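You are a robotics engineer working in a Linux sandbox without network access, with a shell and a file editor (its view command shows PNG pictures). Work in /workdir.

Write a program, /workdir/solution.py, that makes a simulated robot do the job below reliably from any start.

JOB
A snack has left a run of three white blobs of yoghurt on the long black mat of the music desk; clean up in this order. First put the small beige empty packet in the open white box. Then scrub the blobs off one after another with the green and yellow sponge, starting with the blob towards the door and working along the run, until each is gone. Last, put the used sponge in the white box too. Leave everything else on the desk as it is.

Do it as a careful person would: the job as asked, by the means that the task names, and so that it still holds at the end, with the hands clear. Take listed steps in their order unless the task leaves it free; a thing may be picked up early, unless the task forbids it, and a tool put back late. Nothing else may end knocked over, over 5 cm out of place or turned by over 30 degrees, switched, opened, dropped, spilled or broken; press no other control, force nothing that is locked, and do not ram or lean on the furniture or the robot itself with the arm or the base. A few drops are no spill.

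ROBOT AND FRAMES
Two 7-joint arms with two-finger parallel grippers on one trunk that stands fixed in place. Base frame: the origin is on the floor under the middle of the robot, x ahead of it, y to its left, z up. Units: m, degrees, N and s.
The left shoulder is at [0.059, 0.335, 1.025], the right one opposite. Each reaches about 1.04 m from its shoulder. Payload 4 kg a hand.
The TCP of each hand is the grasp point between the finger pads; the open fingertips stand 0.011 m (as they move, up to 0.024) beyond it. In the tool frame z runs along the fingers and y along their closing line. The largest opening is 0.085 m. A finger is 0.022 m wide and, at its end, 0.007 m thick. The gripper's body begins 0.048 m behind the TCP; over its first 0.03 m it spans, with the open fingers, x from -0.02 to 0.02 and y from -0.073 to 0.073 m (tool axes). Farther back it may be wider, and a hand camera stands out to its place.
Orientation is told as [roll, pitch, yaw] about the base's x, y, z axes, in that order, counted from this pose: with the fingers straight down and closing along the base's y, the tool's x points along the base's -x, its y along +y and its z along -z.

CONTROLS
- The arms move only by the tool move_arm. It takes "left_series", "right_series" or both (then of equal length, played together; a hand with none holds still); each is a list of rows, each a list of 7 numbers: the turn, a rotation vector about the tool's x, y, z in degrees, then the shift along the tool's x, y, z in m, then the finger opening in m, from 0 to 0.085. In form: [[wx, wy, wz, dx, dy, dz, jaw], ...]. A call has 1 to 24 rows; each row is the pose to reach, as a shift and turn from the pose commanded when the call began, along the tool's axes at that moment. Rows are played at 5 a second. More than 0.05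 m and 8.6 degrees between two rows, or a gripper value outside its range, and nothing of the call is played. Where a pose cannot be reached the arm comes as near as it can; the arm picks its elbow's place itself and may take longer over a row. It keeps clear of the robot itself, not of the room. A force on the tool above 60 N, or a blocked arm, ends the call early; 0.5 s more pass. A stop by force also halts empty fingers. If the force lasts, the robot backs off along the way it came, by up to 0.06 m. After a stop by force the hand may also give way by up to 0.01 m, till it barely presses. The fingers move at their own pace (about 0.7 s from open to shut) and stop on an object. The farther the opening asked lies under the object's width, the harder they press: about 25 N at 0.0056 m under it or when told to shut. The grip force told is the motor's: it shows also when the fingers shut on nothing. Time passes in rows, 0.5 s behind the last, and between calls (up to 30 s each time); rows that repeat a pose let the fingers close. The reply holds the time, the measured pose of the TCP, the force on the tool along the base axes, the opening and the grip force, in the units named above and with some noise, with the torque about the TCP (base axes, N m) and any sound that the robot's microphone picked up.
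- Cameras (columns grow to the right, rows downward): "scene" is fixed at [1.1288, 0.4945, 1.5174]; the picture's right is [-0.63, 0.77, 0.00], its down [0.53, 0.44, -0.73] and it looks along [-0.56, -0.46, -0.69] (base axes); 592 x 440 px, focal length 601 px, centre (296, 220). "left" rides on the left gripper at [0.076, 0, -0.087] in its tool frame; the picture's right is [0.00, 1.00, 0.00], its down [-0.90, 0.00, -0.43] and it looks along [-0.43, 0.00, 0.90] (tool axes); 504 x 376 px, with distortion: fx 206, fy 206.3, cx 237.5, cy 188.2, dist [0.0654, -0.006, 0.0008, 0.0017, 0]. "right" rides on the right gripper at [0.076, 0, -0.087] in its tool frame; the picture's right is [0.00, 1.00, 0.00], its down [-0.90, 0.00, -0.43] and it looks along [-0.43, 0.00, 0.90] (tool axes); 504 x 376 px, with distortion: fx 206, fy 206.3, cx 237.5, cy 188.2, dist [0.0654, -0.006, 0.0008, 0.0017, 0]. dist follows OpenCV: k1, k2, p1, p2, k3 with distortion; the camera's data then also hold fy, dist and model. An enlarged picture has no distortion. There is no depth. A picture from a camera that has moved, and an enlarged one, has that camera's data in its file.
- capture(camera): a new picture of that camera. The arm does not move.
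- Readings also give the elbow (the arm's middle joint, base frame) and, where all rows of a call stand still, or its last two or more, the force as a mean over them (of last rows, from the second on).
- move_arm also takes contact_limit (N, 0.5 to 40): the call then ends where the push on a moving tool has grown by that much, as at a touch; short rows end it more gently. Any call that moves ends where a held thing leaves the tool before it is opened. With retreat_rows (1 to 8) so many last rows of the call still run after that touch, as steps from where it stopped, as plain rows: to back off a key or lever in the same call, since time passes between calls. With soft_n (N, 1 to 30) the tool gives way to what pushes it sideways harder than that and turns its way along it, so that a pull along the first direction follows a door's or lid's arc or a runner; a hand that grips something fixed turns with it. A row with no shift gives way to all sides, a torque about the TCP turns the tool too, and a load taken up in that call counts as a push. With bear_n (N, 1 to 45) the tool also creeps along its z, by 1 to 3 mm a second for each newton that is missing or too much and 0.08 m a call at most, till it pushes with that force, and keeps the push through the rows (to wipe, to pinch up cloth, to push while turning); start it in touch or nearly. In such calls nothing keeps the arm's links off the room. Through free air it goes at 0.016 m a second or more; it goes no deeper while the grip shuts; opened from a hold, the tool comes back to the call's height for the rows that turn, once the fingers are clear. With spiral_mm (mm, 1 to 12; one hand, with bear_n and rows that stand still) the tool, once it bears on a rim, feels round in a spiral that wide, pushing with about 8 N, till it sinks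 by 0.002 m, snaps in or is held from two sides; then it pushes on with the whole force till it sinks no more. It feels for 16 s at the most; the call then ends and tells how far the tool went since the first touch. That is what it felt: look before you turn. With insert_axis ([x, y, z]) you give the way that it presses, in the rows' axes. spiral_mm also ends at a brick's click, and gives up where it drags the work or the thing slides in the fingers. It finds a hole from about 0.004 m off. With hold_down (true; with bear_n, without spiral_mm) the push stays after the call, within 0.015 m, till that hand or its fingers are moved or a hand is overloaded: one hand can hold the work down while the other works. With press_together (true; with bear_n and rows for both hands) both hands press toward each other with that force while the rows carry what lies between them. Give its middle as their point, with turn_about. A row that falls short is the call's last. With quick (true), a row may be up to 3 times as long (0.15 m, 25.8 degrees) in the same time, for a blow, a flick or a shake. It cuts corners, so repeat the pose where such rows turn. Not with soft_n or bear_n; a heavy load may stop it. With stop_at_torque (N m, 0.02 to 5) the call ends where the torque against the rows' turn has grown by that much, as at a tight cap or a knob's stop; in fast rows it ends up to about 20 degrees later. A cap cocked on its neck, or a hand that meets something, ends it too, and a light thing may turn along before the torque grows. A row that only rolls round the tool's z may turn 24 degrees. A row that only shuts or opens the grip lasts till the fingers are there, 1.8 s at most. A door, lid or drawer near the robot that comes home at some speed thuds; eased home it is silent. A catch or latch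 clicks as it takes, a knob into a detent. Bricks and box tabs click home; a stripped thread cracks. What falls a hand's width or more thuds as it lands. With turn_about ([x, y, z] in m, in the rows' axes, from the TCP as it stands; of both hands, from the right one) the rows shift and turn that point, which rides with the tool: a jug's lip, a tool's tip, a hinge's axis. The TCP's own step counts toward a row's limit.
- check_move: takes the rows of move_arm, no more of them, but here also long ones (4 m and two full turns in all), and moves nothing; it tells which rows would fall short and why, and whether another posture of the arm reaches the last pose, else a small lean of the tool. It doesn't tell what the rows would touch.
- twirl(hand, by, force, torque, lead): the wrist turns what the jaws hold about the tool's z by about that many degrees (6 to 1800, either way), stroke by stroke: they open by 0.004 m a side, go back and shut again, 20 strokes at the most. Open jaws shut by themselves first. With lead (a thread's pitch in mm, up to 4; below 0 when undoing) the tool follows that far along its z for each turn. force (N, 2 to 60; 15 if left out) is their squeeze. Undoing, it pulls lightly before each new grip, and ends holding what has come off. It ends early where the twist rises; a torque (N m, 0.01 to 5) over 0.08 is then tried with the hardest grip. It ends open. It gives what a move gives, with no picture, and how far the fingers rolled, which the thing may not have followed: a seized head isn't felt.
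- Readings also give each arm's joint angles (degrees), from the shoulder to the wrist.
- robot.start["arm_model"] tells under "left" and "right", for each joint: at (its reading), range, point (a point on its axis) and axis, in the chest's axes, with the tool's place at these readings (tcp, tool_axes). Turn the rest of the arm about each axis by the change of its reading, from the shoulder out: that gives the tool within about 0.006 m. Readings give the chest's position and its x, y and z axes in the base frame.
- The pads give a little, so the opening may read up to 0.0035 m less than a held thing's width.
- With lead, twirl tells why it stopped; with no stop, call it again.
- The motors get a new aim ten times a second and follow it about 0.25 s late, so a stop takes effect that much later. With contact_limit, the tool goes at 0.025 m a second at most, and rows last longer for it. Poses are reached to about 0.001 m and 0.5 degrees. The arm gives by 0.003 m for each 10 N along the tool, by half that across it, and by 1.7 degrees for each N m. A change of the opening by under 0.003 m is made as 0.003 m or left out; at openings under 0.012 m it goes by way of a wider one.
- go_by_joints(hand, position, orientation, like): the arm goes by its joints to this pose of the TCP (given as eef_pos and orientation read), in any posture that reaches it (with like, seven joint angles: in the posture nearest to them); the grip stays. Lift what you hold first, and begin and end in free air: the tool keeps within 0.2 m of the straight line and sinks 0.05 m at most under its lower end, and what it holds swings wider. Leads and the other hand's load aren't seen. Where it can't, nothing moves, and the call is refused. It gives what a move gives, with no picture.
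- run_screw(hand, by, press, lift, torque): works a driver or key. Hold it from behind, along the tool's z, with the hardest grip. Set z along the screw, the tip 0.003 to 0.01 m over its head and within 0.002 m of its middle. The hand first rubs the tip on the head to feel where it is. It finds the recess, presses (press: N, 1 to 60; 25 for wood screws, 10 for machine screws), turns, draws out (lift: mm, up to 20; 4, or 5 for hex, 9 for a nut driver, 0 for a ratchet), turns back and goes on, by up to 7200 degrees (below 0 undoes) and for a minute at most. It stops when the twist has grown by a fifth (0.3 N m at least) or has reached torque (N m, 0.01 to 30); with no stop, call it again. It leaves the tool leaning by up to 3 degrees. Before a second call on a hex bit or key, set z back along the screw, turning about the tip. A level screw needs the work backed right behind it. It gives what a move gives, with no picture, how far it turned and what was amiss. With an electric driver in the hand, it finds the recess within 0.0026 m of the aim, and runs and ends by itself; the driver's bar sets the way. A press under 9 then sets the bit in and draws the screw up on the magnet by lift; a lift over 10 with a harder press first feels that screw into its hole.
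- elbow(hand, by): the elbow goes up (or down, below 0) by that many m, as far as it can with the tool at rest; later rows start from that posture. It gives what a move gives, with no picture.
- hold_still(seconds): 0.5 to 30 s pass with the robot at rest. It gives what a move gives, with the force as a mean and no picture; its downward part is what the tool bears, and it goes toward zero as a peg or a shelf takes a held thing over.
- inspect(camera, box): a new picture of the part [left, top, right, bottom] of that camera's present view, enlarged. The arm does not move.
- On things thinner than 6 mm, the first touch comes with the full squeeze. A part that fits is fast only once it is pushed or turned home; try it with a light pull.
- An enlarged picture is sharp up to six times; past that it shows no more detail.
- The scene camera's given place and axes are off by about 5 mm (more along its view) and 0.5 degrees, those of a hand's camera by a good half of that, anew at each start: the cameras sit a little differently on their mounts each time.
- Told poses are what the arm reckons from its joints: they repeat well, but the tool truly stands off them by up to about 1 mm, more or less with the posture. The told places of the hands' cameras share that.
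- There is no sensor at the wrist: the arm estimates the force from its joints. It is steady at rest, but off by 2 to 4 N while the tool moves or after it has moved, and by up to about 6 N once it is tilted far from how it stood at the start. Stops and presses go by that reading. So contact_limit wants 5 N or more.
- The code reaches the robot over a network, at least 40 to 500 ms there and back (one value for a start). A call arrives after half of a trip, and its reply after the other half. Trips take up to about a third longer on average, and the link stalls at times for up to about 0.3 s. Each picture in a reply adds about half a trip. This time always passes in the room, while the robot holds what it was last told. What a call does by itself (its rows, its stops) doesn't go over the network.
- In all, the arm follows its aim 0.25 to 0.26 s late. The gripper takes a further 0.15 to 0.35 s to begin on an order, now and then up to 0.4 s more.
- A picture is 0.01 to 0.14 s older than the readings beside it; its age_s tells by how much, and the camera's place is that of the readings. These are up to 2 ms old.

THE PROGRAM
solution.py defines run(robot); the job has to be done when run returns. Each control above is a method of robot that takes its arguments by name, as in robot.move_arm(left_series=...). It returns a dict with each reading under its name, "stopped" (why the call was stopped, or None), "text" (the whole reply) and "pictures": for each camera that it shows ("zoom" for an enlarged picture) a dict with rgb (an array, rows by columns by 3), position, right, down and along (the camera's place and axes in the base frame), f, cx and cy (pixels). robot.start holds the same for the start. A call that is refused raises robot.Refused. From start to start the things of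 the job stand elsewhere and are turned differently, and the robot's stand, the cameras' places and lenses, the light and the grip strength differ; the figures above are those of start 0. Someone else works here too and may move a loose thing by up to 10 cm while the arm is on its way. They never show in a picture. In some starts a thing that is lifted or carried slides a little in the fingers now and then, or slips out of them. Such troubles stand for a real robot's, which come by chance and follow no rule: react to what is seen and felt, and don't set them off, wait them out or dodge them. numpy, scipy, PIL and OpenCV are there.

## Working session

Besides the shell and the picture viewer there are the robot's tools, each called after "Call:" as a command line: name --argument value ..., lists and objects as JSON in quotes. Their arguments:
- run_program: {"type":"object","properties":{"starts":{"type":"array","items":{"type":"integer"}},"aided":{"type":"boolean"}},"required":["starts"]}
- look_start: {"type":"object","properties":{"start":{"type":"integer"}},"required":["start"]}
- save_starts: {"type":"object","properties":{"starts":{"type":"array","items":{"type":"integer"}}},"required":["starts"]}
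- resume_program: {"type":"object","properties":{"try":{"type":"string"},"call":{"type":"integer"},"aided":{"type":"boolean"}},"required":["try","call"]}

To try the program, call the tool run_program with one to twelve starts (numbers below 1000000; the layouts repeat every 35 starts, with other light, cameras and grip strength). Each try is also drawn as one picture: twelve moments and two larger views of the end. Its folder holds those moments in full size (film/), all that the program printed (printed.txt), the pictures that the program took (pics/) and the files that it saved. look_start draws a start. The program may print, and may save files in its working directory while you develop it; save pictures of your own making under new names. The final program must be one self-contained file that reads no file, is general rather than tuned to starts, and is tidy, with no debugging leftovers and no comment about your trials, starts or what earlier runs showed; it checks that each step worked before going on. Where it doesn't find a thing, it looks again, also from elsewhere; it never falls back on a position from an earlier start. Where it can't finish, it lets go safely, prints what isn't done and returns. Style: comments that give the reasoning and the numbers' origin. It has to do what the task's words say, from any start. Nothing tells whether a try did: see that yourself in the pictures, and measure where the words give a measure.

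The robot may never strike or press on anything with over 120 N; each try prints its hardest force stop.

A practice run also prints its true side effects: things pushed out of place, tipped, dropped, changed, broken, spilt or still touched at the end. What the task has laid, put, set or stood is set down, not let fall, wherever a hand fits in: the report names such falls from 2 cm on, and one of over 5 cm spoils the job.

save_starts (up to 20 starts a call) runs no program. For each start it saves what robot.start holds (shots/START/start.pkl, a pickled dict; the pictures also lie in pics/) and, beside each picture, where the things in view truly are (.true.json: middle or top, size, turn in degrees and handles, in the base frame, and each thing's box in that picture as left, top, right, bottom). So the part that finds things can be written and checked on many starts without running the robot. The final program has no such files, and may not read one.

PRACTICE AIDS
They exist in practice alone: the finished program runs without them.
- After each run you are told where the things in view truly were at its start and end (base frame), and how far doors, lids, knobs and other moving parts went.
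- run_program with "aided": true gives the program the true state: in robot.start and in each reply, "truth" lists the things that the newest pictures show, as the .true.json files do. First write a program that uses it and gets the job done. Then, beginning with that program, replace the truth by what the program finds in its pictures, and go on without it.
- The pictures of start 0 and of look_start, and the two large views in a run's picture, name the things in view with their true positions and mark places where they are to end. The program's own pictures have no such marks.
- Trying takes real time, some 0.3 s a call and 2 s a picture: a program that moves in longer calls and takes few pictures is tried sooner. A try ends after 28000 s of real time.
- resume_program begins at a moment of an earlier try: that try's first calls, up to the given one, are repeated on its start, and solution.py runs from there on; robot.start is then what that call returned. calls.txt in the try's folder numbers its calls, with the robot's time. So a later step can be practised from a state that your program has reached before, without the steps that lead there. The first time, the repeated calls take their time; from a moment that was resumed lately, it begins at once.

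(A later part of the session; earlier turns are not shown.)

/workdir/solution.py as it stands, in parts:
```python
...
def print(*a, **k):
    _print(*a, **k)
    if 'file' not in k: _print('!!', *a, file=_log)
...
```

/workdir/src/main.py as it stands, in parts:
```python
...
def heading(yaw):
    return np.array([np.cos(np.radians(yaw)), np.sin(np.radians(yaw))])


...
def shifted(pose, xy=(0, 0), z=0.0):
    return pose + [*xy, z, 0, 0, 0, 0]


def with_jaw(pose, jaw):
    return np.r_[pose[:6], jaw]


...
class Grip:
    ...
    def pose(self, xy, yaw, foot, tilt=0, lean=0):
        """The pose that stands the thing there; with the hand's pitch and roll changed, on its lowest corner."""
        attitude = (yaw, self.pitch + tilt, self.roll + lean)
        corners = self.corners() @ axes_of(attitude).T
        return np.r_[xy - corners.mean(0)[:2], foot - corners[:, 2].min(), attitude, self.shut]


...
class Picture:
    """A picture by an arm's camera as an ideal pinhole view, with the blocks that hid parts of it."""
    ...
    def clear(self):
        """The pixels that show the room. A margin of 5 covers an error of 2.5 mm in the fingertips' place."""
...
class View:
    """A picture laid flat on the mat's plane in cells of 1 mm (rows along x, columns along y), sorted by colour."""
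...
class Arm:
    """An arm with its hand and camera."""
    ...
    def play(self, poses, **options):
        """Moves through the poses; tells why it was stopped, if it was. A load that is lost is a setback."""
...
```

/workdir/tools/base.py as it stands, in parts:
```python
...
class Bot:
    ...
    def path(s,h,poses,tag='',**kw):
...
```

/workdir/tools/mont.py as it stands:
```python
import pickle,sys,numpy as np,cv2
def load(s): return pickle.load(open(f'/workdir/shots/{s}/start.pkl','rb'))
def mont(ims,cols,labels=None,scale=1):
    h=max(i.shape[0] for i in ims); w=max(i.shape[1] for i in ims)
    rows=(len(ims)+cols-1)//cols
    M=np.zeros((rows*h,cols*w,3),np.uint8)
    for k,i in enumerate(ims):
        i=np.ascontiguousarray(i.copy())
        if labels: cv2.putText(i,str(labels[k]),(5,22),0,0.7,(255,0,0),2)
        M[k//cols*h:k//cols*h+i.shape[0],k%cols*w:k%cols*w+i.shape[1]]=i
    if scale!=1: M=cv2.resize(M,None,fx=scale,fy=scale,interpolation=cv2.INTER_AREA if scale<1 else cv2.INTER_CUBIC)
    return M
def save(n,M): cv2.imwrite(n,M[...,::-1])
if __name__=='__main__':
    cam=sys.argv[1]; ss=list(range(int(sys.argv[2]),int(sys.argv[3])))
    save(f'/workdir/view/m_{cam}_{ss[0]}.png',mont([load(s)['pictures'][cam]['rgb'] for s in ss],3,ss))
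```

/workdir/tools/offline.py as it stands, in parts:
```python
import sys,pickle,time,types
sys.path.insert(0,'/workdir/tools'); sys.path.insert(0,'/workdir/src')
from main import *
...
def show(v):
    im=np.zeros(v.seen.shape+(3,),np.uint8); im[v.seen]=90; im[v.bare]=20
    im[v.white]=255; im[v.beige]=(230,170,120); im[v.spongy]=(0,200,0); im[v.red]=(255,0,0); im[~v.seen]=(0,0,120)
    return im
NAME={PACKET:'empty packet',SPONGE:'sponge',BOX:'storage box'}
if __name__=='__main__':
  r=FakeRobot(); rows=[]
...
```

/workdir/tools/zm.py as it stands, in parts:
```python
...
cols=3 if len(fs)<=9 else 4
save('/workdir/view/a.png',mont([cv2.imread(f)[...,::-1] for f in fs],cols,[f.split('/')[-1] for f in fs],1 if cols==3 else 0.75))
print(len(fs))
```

```bash
cd /workdir && cat > tools/looks.py <<'E'
import sys,pickle; sys.path.insert(0,'/workdir/tools')
from offline import *
def getlook(run,k):
    name,mount,told,lens,rgb,filled,hiding,bounds,z=pickle.load(open(f'/workdir/runs/{run}/look{k}.pkl','rb'))
    p=Picture.__new__(Picture); p.arm=types.SimpleNamespace(name=name,mount=mount); p.told,p.lens,p.rgb,p.filled,p.hiding=told,lens,rgb,filled,hiding
    return p,bounds,z
if __name__=='__main__':
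    ims=[];lab=[]; mode=sys.argv[1]
    for a in sys.argv[2:]:
        run,ks=a.split(':'); run=run.replace('_','_start')
        for k in ks.split(','):
            p,b,z=getlook(run,k); im=p.rgb.copy()
            if 'c' in mode:
                cv2.drawContours(im,cv2.findContours(p.clear().astype(np.uint8),cv2.RETR_LIST,cv2.CHAIN_APPROX_NONE)[0],-1,(255,0,255),1)
            ims.append(im); lab.append(f'{run[4:]} {k}')
            if 'm' in mode:
                m=show(View(p,b,z))[::-1,::-1]; ims.append(cv2.resize(m,(504,int(504*m.shape[0]/m.shape[1])),interpolation=cv2.INTER_AREA)); lab.append('')
    mont.save('view/a.png',mont.mont(ims,4,lab,.8))
E
grep -h "look[0-9]\|!!\|residue" runs/010_start0/log.txt | cut -c1-170;  grep -h "look[0-9]\|!!\|residue" runs/010_start2/log.txt | cut -c1-170; python3 tools/looks.py c 010_9:11,12,13,14,15,16,17,24
```

```text
16   look1 l packet [0.783 -0.175] y13 h16 err[0 1]-0; sponge [0.763 0.012] y90 h32 err[-2 2]; box [0.718 0.315] y142 h50 err[-1 -1]0
16   look2 r packet [0.783 -0.176] y13 h16 err[0 0]0; sponge [0.763 0.008] y90 h32 err[-2 -2]
16   look3 r packet [0.785 -0.176] y13 h16 err[2 -0]0; sponge [0.763 0.008] y90 h32 err[-2 -2]
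16   look4 l packet [0.783 -0.176] y13 h16 err[0 0]0; sponge [0.764 0.009] y90 h32 err[-1 -1]
16   look5 l packet [0.784 -0.176] y13 h16 err[1 0]-0
19   look6 r packet [0.784 -0.176] y13 h16 err[1 0]0; sponge [0.765 0.008] y94 h32 err[-0 -2]
22   look7 r packet [0.784 -0.175] y13 h16 err[1 1]0
26   look8 r sponge [0.764 0.011] y90 h32 err[-1 1]
31   look9 r packet [0.679 0.118] y161 h16 err[1 -0]-0; sponge [0.765 0.011] y90 h32 err[-0 1]
34   look10 l packet [0.678 0.118] y161 h16 err[-0 -0]-0; sponge [0.765 0.011] y91 h32 err[-0 1]
37   look11 l packet [0.729 0.113] y159 h16 err[-1 0]1; box LOST
!! Trying again: the packet moved while the hand came down.
39   look12 l box [0.718 0.316] y142 h50 err[-1 -0]0
41   look13 l sponge [0.765 0.011] y90 h32 err[0 1]; box LOST
44   look14 l packet [0.730 0.113] y159 h16 err[-0 0]1; sponge [0.766 0.011] y91 h32 err[1 1]
48   look15 l box [0.718 0.317] y142 h50 err[-1 1]0
50   look16 l 
56   look17 l packet [0.743 0.297] y50 h16 err[0 -1]-0; box [0.719 0.316] y142 h50 err[-0 -0]0
58   look18 l 
61   look19 l sponge [0.765 0.011] y90 h32 err[0 1]
64   look20 l 
70   residue 47 [-1 45]
74   residue 0 
75   look21 l 
81   residue 0 
82   look22 l 
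88   residue 22 [4 -49]
!! Trying again: the scrubbed place is not in view.
93   look23 l 
99   residue 0 
102   look24 l 
108   look25 l packet [0.747 0.295] y52 h16 err[0 -0]0; sponge [0.698 0.343] y63 h32 err[0 0]; box [0.719 0.316] y142 h50 err[-0 -0]0
!! The desk is clean.
16   look1 l sponge [0.812 -0.039] y89 h32 err[-3 1]; box [0.745 0.135] y39 h50 err[-1 -0]-0
16   look2 r packet [0.708 -0.316] y71 h16 err[0 0]-0; sponge [0.811 -0.043] y90 h32 err[-4 -3]
16   look3 r sponge [0.812 -0.043] y90 h32 err[-3 -3]
16   look4 l packet [0.706 -0.315] y70 h16 err[-2 1]-1; sponge [0.812 -0.042] y90 h32 err[-3 -2]
16   look5 l packet [0.707 -0.317] y71 h16 err[-1 -1]-0
19   look6 r packet [0.707 -0.316] y71 h16 err[-1 0]0
22   look7 r packet [0.707 -0.316] y71 h16 err[-1 0]-0
26   look8 r 
31   look9 r packet [0.802 -0.150] y147 h16 err[1 1]0
34   look10 l packet [0.801 -0.151] y147 h16 err[0 0]-0
37   look11 l packet LOST
!! Trying again: the packet moved while the hand came down.
40   look12 r packet [0.732 -0.204] y141 h16 err[1 1]-2; sponge [0.813 -0.042] y90 h32 err[-2 -2]
43   look13 l packet [0.731 -0.205] y142 h16 err[0 0]-1
46   look14 l packet [0.731 -0.205] y143 h16 err[0 0]0
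50   look15 l sponge [0.812 -0.041] y91 h32 err[-3 -1]
56   look16 l packet [0.720 0.115] y123 h16 err[-1 0]-1; box [0.745 0.135] y39 h50 err[-1 0]-0
58   look17 l sponge [0.815 -0.040] y90 h32 err[-0 -0]
61   look18 l sponge [0.815 -0.039] y90 h32 err[-0 1]
64   look19 l 
70   residue 111 [-1 -35]
!! Trying again: the scrubbed place is not in view.
75   look20 l 
81   residue 0 
82   look21 l 
88   residue 0 
89   look22 l 
95   residue 7 [-9 48]
99   residue 0 
102   look23 l 
108   look24 l packet [0.710 0.108] y132 h16 err[-0 1]3; sponge [0.765 0.144] y135 h32 err[-0 0]; box [0.745 0.135] y39 h50 err[-1 -0]-0
!! The desk is clean.
```

View /workdir/view/a.png

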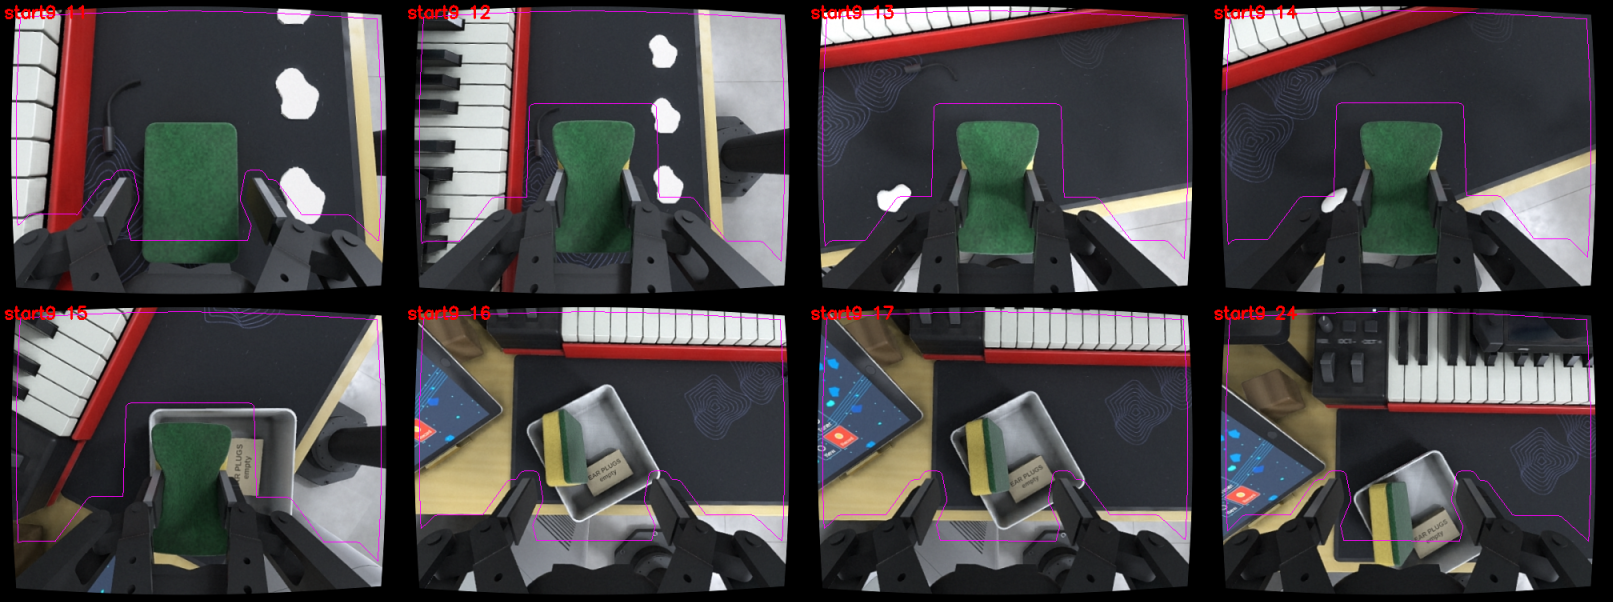

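```bash
cd /workdir && sed -n 70,76p runs/010_start9/calls.txt | cut -c1-200; cat src/main.py > solution.py; cat >> solution.py <<'E'

def run(robot):
    arm = Arm(robot, 'left'); arm.aim[3] = arm.aim[3] % 360; arm.aim[6] = 0.069
    robot.capture(camera='left'); robot.capture(camera='scene')
    for k in range(3):
        arm.play([shifted(arm.aim, z=0.016)])
        print(arm.pose.round(3), arm.squeeze)
        robot.capture(camera='left')
    robot.capture(camera='scene')
E
```

```text
70 135.4 s capture
71 136.3 s move_arm
72 139.6 s move_arm
73 141.4 s move_arm
74 142.9 s move_arm
75 145.7 s move_arm
76 145.8 s capture
```

Call:
resume_program --try "010_start9" --call 73 --aided true

```text
start 9: the program ran to its end; ended at 145 s after 9 calls; force stops 0; side effects: sponge is still touched; picture: runs/011_start9/film.png
truly, at the start (base frame, m): empty packet middle [0.616, -0.213, 0.761], turned 3.0 degrees; storage box middle [0.651, 0.354, 0.778], turned 29.0 degrees; sponge middle [0.715, 0.06, 0.769]; desk mat middle [0.694, 0.044, 0.751], turned -90.0 degrees
truly, at the end (base frame, m): empty packet middle [0.622, 0.335, 0.765], turned -62.0 degrees; storage box middle [0.651, 0.354, 0.778], turned 29.0 degrees; sponge middle [0.678, 0.363, 0.804]; lowest d piano key middle [0.876, 0.364, 0.793], turned to -0.0 degrees (shut 0.0, open 3.0); lowest e piano key middle [0.875, 0.339, 0.793], turned to -0.0 degrees (shut 0.0, open 3.0); lowest c piano key middle [0.876, 0.39, 0.793], turned to -0.0 degrees (shut 0.0, open 3.0); lowest f piano key middle [0.874, 0.32, 0.793], turned to -0.0 degrees (shut 0.0, open 3.0); lowest g piano key middle [0.873, 0.295, 0.793], turned to -0.0 degrees (shut 0.0, open 3.0); lowest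 a piano key middle [0.873, 0.27, 0.793], turned to -0.0 degrees (shut 0.0, open 3.0); lowest d sharp piano key middle [0.909, 0.35, 0.8], turned to -0.0 degrees (shut 0.0, open 3.0); lowest f sharp piano key middle [0.908, 0.308, 0.8], turned to -0.0 degrees (shut 0.0, open 3.0); tablet middle [0.699, 0.638, 0.818], turned -54.0 degrees; wooden block middle [0.832, 0.578, 0.772], turned -68.0 degrees; tablet stand middle [0.702, 0.64, 0.8], turned -54.0 degrees; phone middle [0.691, -0.444, 0.755], turned -92.0 degrees; desk mat middle [0.694, 0.044, 0.751], turned -90.0 degrees
truly, parts that move: high a piano key turns from 0 (shut) to 3 (open) degrees: -0 at the start, -0 to -0 on the way, -0 at the end; high b piano key turns from 0 (shut) to 3 (open) degrees: -0 at the start, -0 to -0 on the way, -0 at the end; high g piano key turns from 0 (shut) to 3 (open) degrees: -0 at the start, -0 to -0 on the way, -0 at the end; highest c piano key turns from 0 (shut) to 3 (open) degrees: -0 at the start, -0 to -0 on the way, -0 at the end; high f piano key turns from 0 (shut) to 3 (open) degrees: -0 at the start, -0 to -0 on the way, -0 at the end; highest d piano key turns from 0 (shut) to 3 (open) degrees: -0 at the start, -0 to -0 on the way, -0 at the end; high e piano key turns from 0 (shut) to 3 (open) degrees: -0 at the start, -0 to -0 on the way, -0 at the end; highest e piano key turns from 0 (shut) to 3 (open) degrees: -0 at the start, -0 to -0 on the way, -0 at the end
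[ 6.660e-01  3.640e-01  8.100e-01  1.183e+02  2.010e+01 -2.000e-01
  6.900e-02] 0.0
[ 6.660e-01  3.640e-01  8.270e-01  1.183e+02  2.020e+01 -2.000e-01
  6.900e-02] 0.0
[ 6.660e-01  3.640e-01  8.430e-01  1.183e+02  2.020e+01 -2.000e-01
  6.900e-02] 0.1
```

```bash
cd /workdir && ls runs/011_start9/pics | grep png | tail -7; python3 - <<'E'
import sys,glob,cv2; sys.path.insert(0,'tools'); import mont
f=sorted(glob.glob('runs/011_start9/pics/*.png'))[-6:]
ims=[]
for x in f:
    im=cv2.imread(x)[...,::-1]
    im=cv2.resize(im[230:400,390:592],(504,424)) if 'scene' in x else cv2.resize(im[100:370,90:420],(504,412))
    ims.append(im)
mont.save('view/a.png',mont.mont(ims,3,[x[-14:-4] for x in f]))
E
```

```text
092_left.png
093_scene.png
095_left.png
097_left.png
099_left.png
100_scene.png
```

View /workdir/view/a.png

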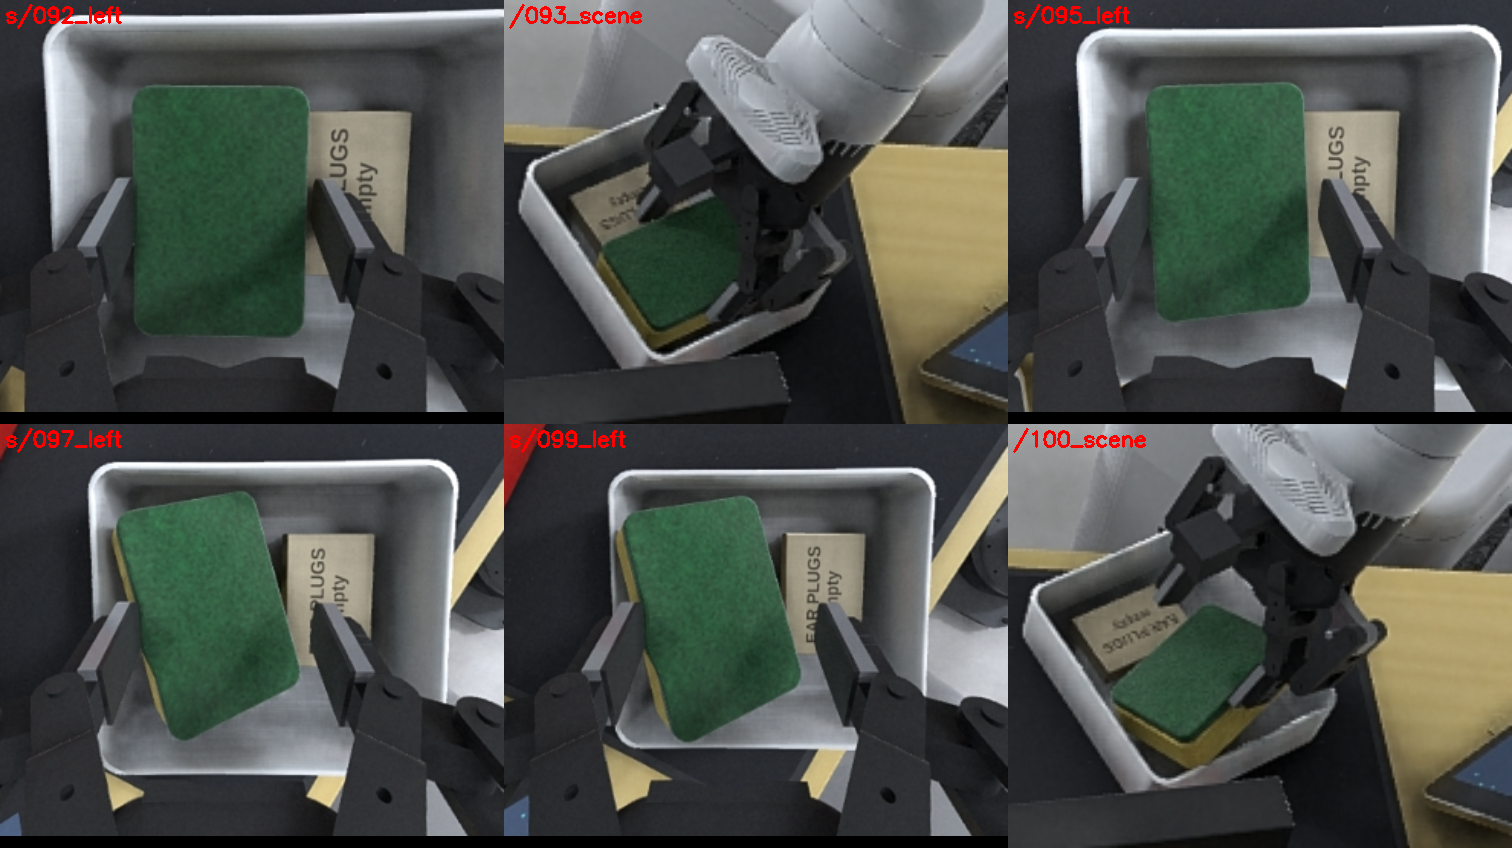

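```bash
cd /workdir && cat > tools/last.py <<'E'
import sys,glob,cv2; sys.path.insert(0,'/workdir/tools'); import mont
f=sorted(glob.glob(f'/workdir/runs/{sys.argv[1]}*/pics/*.png'))[-int(sys.argv[2]):]
ims=[]
for x in f:
    im=cv2.imread(x)[...,::-1]
    im=cv2.resize(im,(400,300),interpolation=cv2.INTER_AREA) if 'scene' in x or 'zoom' in x else cv2.resize(im[90:370,60:433],(400,300))
    ims.append(im)
mont.save('/workdir/view/a.png',mont.mont(ims,4,[x[-14:-4] for x in f]))
E
cat src/main.py > solution.py; cat >> solution.py <<'E'

def run(robot):
    arm = Arm(robot, 'left'); arm.aim[3] = arm.aim[3] % 360; arm.aim[6] = 0.069
    base = arm.aim.copy(); h = heading(base[3])
    def test(name):
        robot.capture(camera='left')
        arm.play([shifted(base, z=0.022)]); robot.capture(camera='left')
        arm.play([base])
    arm.play([shifted(base, 0.012*h), shifted(base, 0.024*h), shifted(base, 0.024*h)]); robot.capture(camera='left')
    arm.play([shifted(base, 0.012*h), base]); test('back')
    arm.play([shifted(base, -0.012*h), shifted(base, -0.024*h), shifted(base, -0.024*h)]); robot.capture(camera='left')
    arm.play([shifted(base, -0.012*h), base]); test('forth')
    arm.play([with_jaw(base, 0.04)]*2); arm.play([base]*2); test('reclose')
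E
```

```text
(no output)
```

Call:
resume_program --try "010_start9" --call 73 --aided true

```text
start 9: the program ran to its end; ended at 156 s after 20 calls; force stops 0; side effects: sponge is still touched; picture: runs/012_start9/film.png
truly, at the start (base frame, m): empty packet middle [0.616, -0.213, 0.761], turned 3.0 degrees; storage box middle [0.651, 0.354, 0.778], turned 29.0 degrees; sponge middle [0.715, 0.06, 0.769]; desk mat middle [0.694, 0.044, 0.751], turned -90.0 degrees
truly, at the end (base frame, m): empty packet middle [0.619, 0.333, 0.765], turned -61.0 degrees; storage box middle [0.651, 0.353, 0.778], turned 29.0 degrees; sponge middle [0.676, 0.355, 0.773]; lowest d piano key middle [0.876, 0.364, 0.793], turned to -0.0 degrees (shut 0.0, open 3.0); lowest e piano key middle [0.875, 0.339, 0.793], turned to -0.0 degrees (shut 0.0, open 3.0); lowest c piano key middle [0.876, 0.39, 0.793], turned to -0.0 degrees (shut 0.0, open 3.0); lowest f piano key middle [0.874, 0.32, 0.793], turned to -0.0 degrees (shut 0.0, open 3.0); lowest g piano key middle [0.873, 0.295, 0.793], turned to -0.0 degrees (shut 0.0, open 3.0); wooden block middle [0.832, 0.578, 0.772], turned -68.0 degrees; tablet middle [0.699, 0.638, 0.818], turned -54.0 degrees; tablet stand middle [0.702, 0.64, 0.8], turned -54.0 degrees; phone middle [0.691, -0.444, 0.755], turned -92.0 degrees; desk mat middle [0.694, 0.044, 0.751], turned -90.0 degrees; guitar pick middle [0.788, -0.385, 0.753], turned -60.0 degrees; cooler power button middle [0.313, 0.489, 0.76], slid to -0.0 (shut 0.0, open 0.001); short adapter cable middle [0.776, -0.002, 0.757], turned -90.0 degrees
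truly, parts that move: lowest d piano key turns from 0 (shut) to 3 (open) degrees: -0 at the start, -0 to -0 on the way, -0 at the end; lowest e piano key turns from 0 (shut) to 3 (open) degrees: -0 at the start, -0 to -0 on the way, -0 at the end; lowest c piano key turns from 0 (shut) to 3 (open) degrees: -0 at the start, -0 to -0 on the way, -0 at the end; lowest f piano key turns from 0 (shut) to 3 (open) degrees: -0 at the start, -0 to -0 on the way, -0 at the end; lowest g piano key turns from 0 (shut) to 3 (open) degrees: -0 at the start, -0 to -0 on the way, -0 at the end; cooler power button slides from 0 (shut) to 1 (open) mm: -0 at the start, -0 to -0 on the way, -0 at the end; black laptop lid turns from 0 (shut) to 104 (open) degrees: -0 at the start, -0 to -0 on the way, -0 at the end; cooler speed button slides from 0 (shut) to 1 (open) mm: -0 at the start, -0 to -0 on the way, -0 at the end
```

```bash
cd /workdir && python3 tools/last.py 012 8
```

```text
(no output)
```

View /workdir/view/a.png

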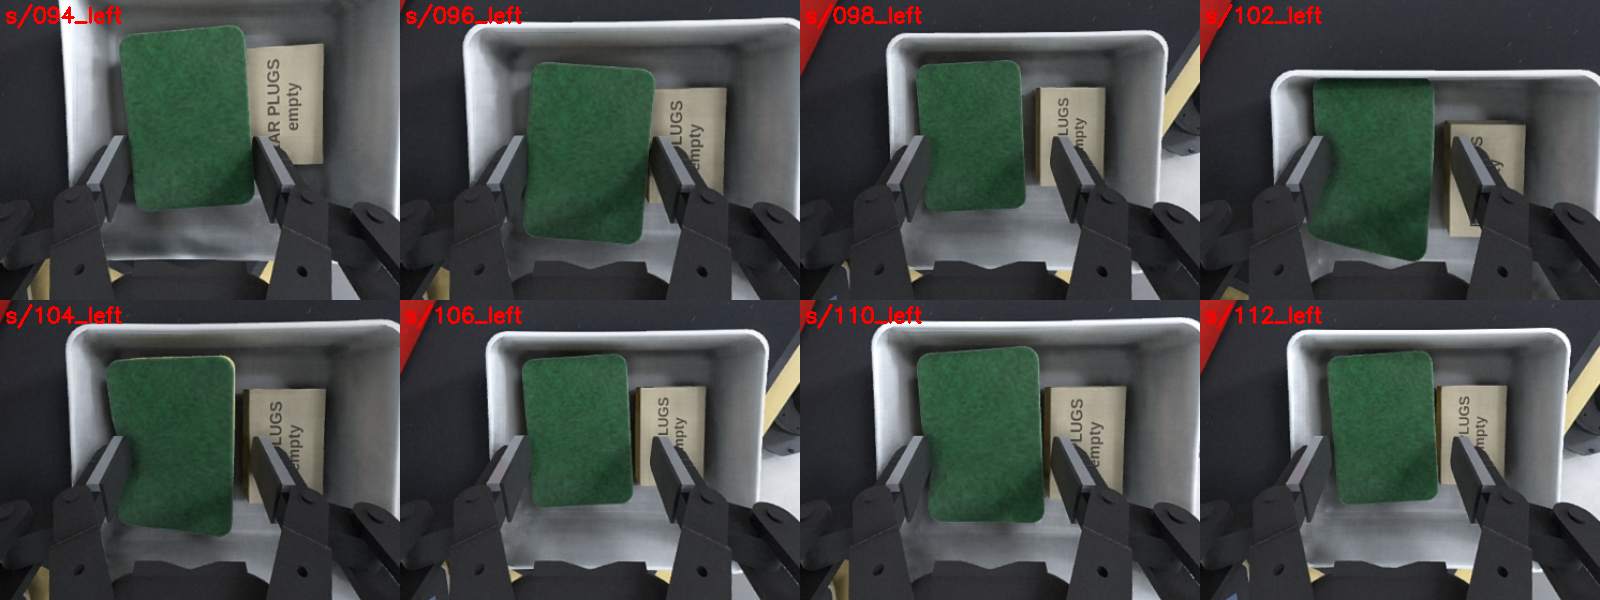

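```bash
cd /workdir && for s in 0 2; do sed -n '/scrub>pick>close/,$p' runs/010_start$s/log.txt | grep -v "travel>travel [lr][0-9]* .*w85\|look[0-9]" | sed 's/>travel>travel/>tr/' | cut -c1-150; done; ls runs/010_start2/pics | grep "zoom.png"
```

```text
62 t114.8  scrub>pick>close l2 [0.7655 0.0174 0.7870] ypr[91 35 0] w41.6 g7.2 F[0.5 -0.5 5.3] q7 75  
63 t116.6  scrub>pick>tr l6 [0.7653 0.0169 0.8538] ypr[91 35 0] w40.9 g5.6 F[-1.6 -2.7 0.0] q7 73  
67 t122.8  scrub>rub>tr l10 [0.6633 -0.1587 0.8541] ypr[160 35 0] w41.3 g5.7 F[-1.3 -3.2 1.5] q7 -30  
68 t128.2  scrub>rub l24 [0.6603 -0.1474 0.7866] ypr[160 36 0] w41.6 g6.6 F[3.8 -4.6 6.3] q7 -32  
69 t130.0  scrub>rub>tr l6 [0.6633 -0.1577 0.8534] ypr[160 35 0] w41.3 g5.6 F[-0.5 -1.1 2.2] q7 -30  
70   residue 47 [-1 45]
71 t131.3  scrub>rub>tr l2 [0.6543 -0.1303 0.8540] ypr[170 35 0] w41.3 g5.7 F[-1.0 -1.5 1.1] q7 -41  
72 t136.7  scrub>rub l24 [0.6501 -0.1211 0.7860] ypr[170 36 0] w42.0 g6.4 F[3.2 -3.9 7.1] q7 -42  
73 t138.4  scrub>rub>tr l6 [0.6541 -0.1308 0.8537] ypr[170 35 -0] w41.3 g5.7 F[-0.2 -2.2 2.8] q7 -40  
74   residue 0 
78 t141.5  scrub>rub>tr l2 [0.6638 -0.0683 0.8543] ypr[160 35 0] w41.3 g5.6 F[-1.2 -1.5 1.9] q7 -24  
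79 t146.9  scrub>rub l24 [0.6599 -0.0580 0.7861] ypr[160 36 0] w42.0 g6.9 F[2.8 -4.8 5.8] q7 -24  
80 t148.6  scrub>rub>tr l6 [0.6640 -0.0680 0.8534] ypr[160 35 0] w41.3 g5.3 F[-0.8 -1.9 1.6] q7 -23  
81   residue 0 
85 t151.5  scrub>rub>tr l3 [0.6638 0.0218 0.8543] ypr[160 35 0] w41.3 g6.1 F[1.0 -1.6 0.8] q7 -16  
86 t156.8  scrub>rub l24 [0.6610 0.0313 0.7856] ypr[160 36 0] w42.0 g6.5 F[2.0 -4.1 5.6] q7 -15  
87 t158.6  scrub>rub>tr l6 [0.6641 0.0227 0.8536] ypr[160 35 0] w41.3 g5.7 F[-0.2 -1.2 1.1] q7 -14  
88   residue 22 [4 -49]
89 t159.7  scrub>rub>tr l2 [0.6680 -0.0267 0.8533] ypr[160 35 0] w41.3 g5.4 F[-0.3 -2.3 1.8] q7 -18  
90 t165.1  scrub>rub l24 [0.6644 -0.0173 0.7859] ypr[160 36 0] w42.0 g6.4 F[2.6 -4.4 6.3] q7 -17  
91 t166.8  scrub>rub>tr l6 [0.6678 -0.0274 0.8536] ypr[160 35 0] w41.3 g5.3 F[-0.5 -2.5 1.0] q7 -20  
!! Trying again: the scrubbed place is not in view.
96 t169.1  scrub>rub>tr l2 [0.6640 0.0222 0.8544] ypr[160 35 0] w41.3 g5.3 F[-0.6 -1.9 1.6] q7 -16  
97 t174.4  scrub>rub l24 [0.6608 0.0316 0.7855] ypr[160 36 0] w42.0 g6.5 F[2.5 -3.7 4.6] q7 -15  
98 t176.2  scrub>rub>tr l6 [0.6643 0.0231 0.8537] ypr[160 35 0] w41.3 g5.4 F[-1.0 -1.1 1.6] q7 -14  
99   residue 0 
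101 t182.3  stow>put>tr l11 [0.6904 0.3328 0.8627] ypr[-128 25 0] w41.3 g4.9 F[-2.0 -0.7 0.5] q7 -52  
103 t183.2  stow>put>tr l1 [0.6909 0.3324 0.8626] ypr[-128 25 0] w41.3 g5.5 F[-2.4 -1.6 0.3] q7 -52  
104 t186.5  stow>put>lower l4 [0.6908 0.3323 0.7954] ypr[-128 25 0] w41.6 g6.3 F[-3.6 -2.1 2.7] q7 -53  
105 t188.2  stow>put>release l6 [0.7018 0.3236 0.7947] ypr[-128 25 -0] w69.6 g0.1 F[-2.6 -2.0 0.5] q7 -54  
106 t189.8  stow>put>tr l5 [0.7027 0.3239 0.8419] ypr[-128 25 -0] w69.6 g0.1 F[-1.0 0.4 1.3] q7 -53  
!! The desk is clean.
62 t130.2  scrub>pick>close l2 [0.8138 -0.0328 0.7931] ypr[90 35 -12] w40.7 g5.5 F[0.0 2.8 3.9] q7 74  
63 t132.0  scrub>pick>tr l6 [0.8131 -0.0328 0.8595] ypr[90 35 -11] w40.5 g3.9 F[-0.3 1.2 1.6] q7 72  
67 t138.1  scrub>rub>tr l9 [0.7139 -0.2082 0.8604] ypr[150 35 -11] w40.5 g3.7 F[0.6 1.3 -0.5] q7 -23  
68 t143.5  scrub>rub l24 [0.7096 -0.2002 0.7932] ypr[150 36 -11] w40.7 g5.5 F[4.0 -0.7 5.1] q7 -26  
69 t145.4  scrub>rub>tr l6 [0.7133 -0.2085 0.8600] ypr[150 35 -11] w40.5 g3.5 F[-0.7 -0.5 1.3] q7 -24  
70   residue 111 [-1 -35]
71 t147.3  scrub>rub>tr l2 [0.7156 -0.2449 0.8600] ypr[140 35 -11] w40.5 g4.1 F[0.1 0.6 0.7] q7 -13  
72 t152.7  scrub>rub l24 [0.7112 -0.2359 0.7934] ypr[140 36 -11] w40.5 g5.1 F[4.8 -4.4 3.4] q7 -14  
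73 t154.5  scrub>rub>tr l6 [0.7157 -0.2448 0.8596] ypr[140 35 -11] w40.5 g4.1 F[0.8 0.1 1.4] q7 -12  
!! Trying again: the scrubbed place is not in view.
78 t157.5  scrub>rub>tr l2 [0.7133 -0.2094 0.8598] ypr[150 35 -11] w40.5 g4.2 F[0.7 -0.2 1.1] q7 -23  
79 t162.9  scrub>rub l24 [0.7094 -0.2007 0.7928] ypr[150 36 -10] w40.7 g4.7 F[2.7 -3.8 5.4] q7 -26  
80 t164.9  scrub>rub>tr l6 [0.7136 -0.2085 0.8591] ypr[150 35 -11] w40.5 g4.1 F[0.3 -0.5 -0.1] q7 -23  
81   residue 0 
85 t167.8  scrub>rub>tr l3 [0.7128 -0.1211 0.8596] ypr[160 35 -11] w40.5 g3.5 F[-0.1 0.5 2.3] q7 -29  
86 t173.3  scrub>rub l24 [0.7086 -0.1123 0.7920] ypr[160 36 -11] w40.7 g5.2 F[3.3 -4.4 6.2] q7 -32  
87 t175.8  scrub>rub>tr l6 [0.7124 -0.1203 0.8596] ypr[160 35 -11] w40.5 g3.9 F[-0.7 -0.9 3.0] q7 -30  
88   residue 0 
92 t179.6  scrub>rub>tr l3 [0.7126 -0.0316 0.8588] ypr[160 35 -11] w40.5 g4.3 F[-0.3 -0.6 0.8] q7 -24  
93 t185.0  scrub>rub l24 [0.7090 -0.0235 0.7917] ypr[160 36 -11] w40.7 g5.2 F[4.0 -2.6 5.6] q7 -26  
94 t186.8  scrub>rub>tr l6 [0.7123 -0.0318 0.8593] ypr[160 35 -11] w40.5 g3.5 F[1.2 -1.0 -0.2] q7 -24  
95   residue 7 [-9 48]
96 t188.9  scrub>rub>tr l2 [0.6898 0.0028 0.8588] ypr[160 35 -11] w40.5 g3.9 F[0.9 -0.9 0.1] q7 -23  
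97 t194.3  scrub>rub l24 [0.6881 0.0066 0.7910] ypr[160 36 -11] w40.7 g5.8 F[1.8 -2.3 4.6] q7 -25  
98 t196.1  scrub>rub>tr l6 [0.6894 0.0033 0.8593] ypr[160 35 -11] w40.5 g4.3 F[1.5 0.8 1.5] q7 -23  
99   residue 0 
101 t201.8  stow>put>tr l5 [0.7654 0.1577 0.8625] ypr[129 30 -11] w40.0 g3.7 F[0.3 -0.8 0.6] q7 33  
103 t203.5  stow>put>tr l1 [0.7659 0.1585 0.8633] ypr[129 30 -11] w40.0 g3.4 F[0.3 -1.0 0.1] q7 33  
104 t206.8  stow>put>lower l4 [0.7656 0.1583 0.7982] ypr[129 31 -11] w40.7 g5.9 F[-0.1 -1.6 5.3] q7 33  
105 t208.6  stow>put>release l6 [0.7543 0.1490 0.7957] ypr[129 30 -11] w69.2 g0.1 F[0.8 0.0 0.8] q7 31  
106 t210.2  stow>put>tr l5 [0.7544 0.1492 0.8502] ypr[129 30 -11] w69.2 g0.1 F[-0.5 0.5 0.8] q7 31  
!! The desk is clean.
089_zoom.png
094_zoom.png
102_zoom.png
110_zoom.png
118_zoom.png
123_zoom.png
```

```bash
cd /workdir && python3 - <<'E'
import sys,glob,cv2; sys.path.insert(0,'tools'); import mont
f=sum([sorted(glob.glob(f'runs/010_start{s}/pics/*zoom*.png')) for s in (0,2,9)],[])
ims=[cv2.imread(x)[...,::-1] for x in f]; print([i.shape for i in ims][:3])
ims=[cv2.resize(i,(266,int(266*i.shape[0]/i.shape[1])),interpolation=cv2.INTER_AREA) for i in ims]
mont.save('view/a.png',mont.mont(ims,6,[x[14:16]+x[-13:-9] for x in f]))
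E
```

```text
[(376, 504, 3), (376, 504, 3), (376, 504, 3)]
```

View /workdir/view/a.png

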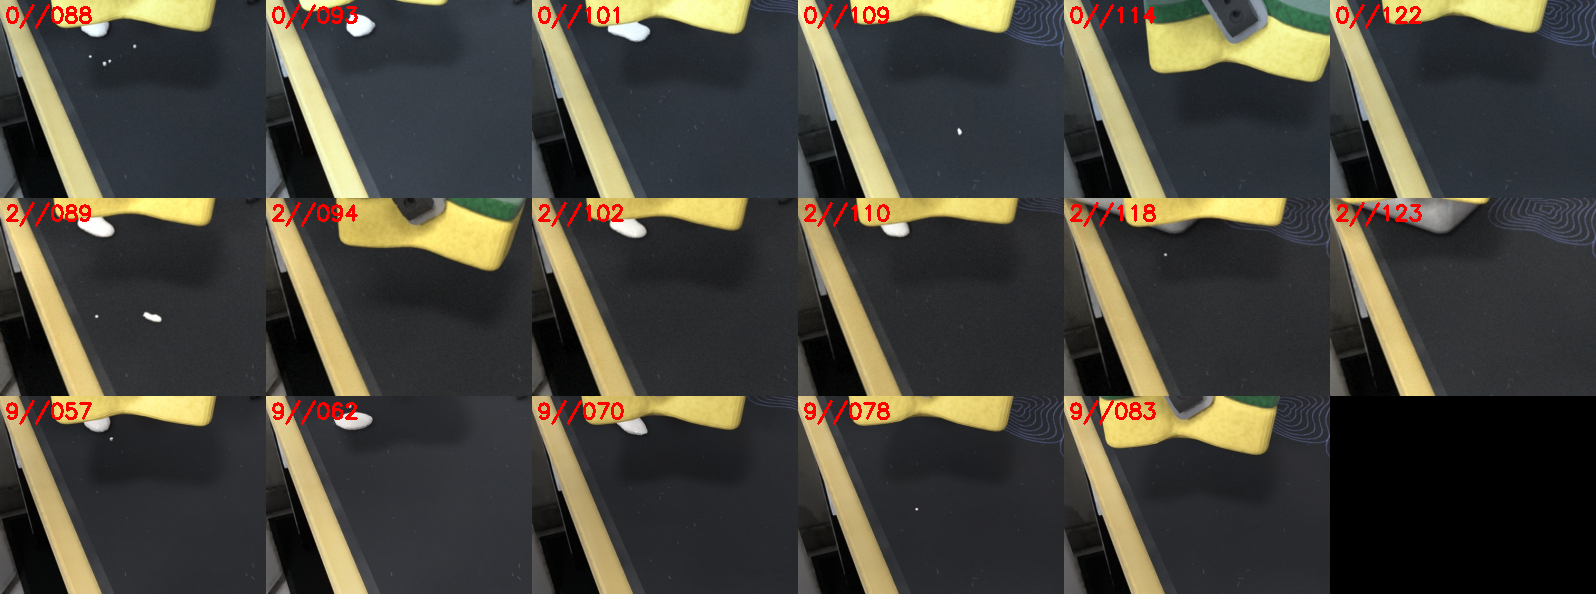

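```bash
cd /workdir && python3 tools/looks.py m 010_0:11,13 010_9:16,17 010_2:11,23
```

```text
(no output)
```

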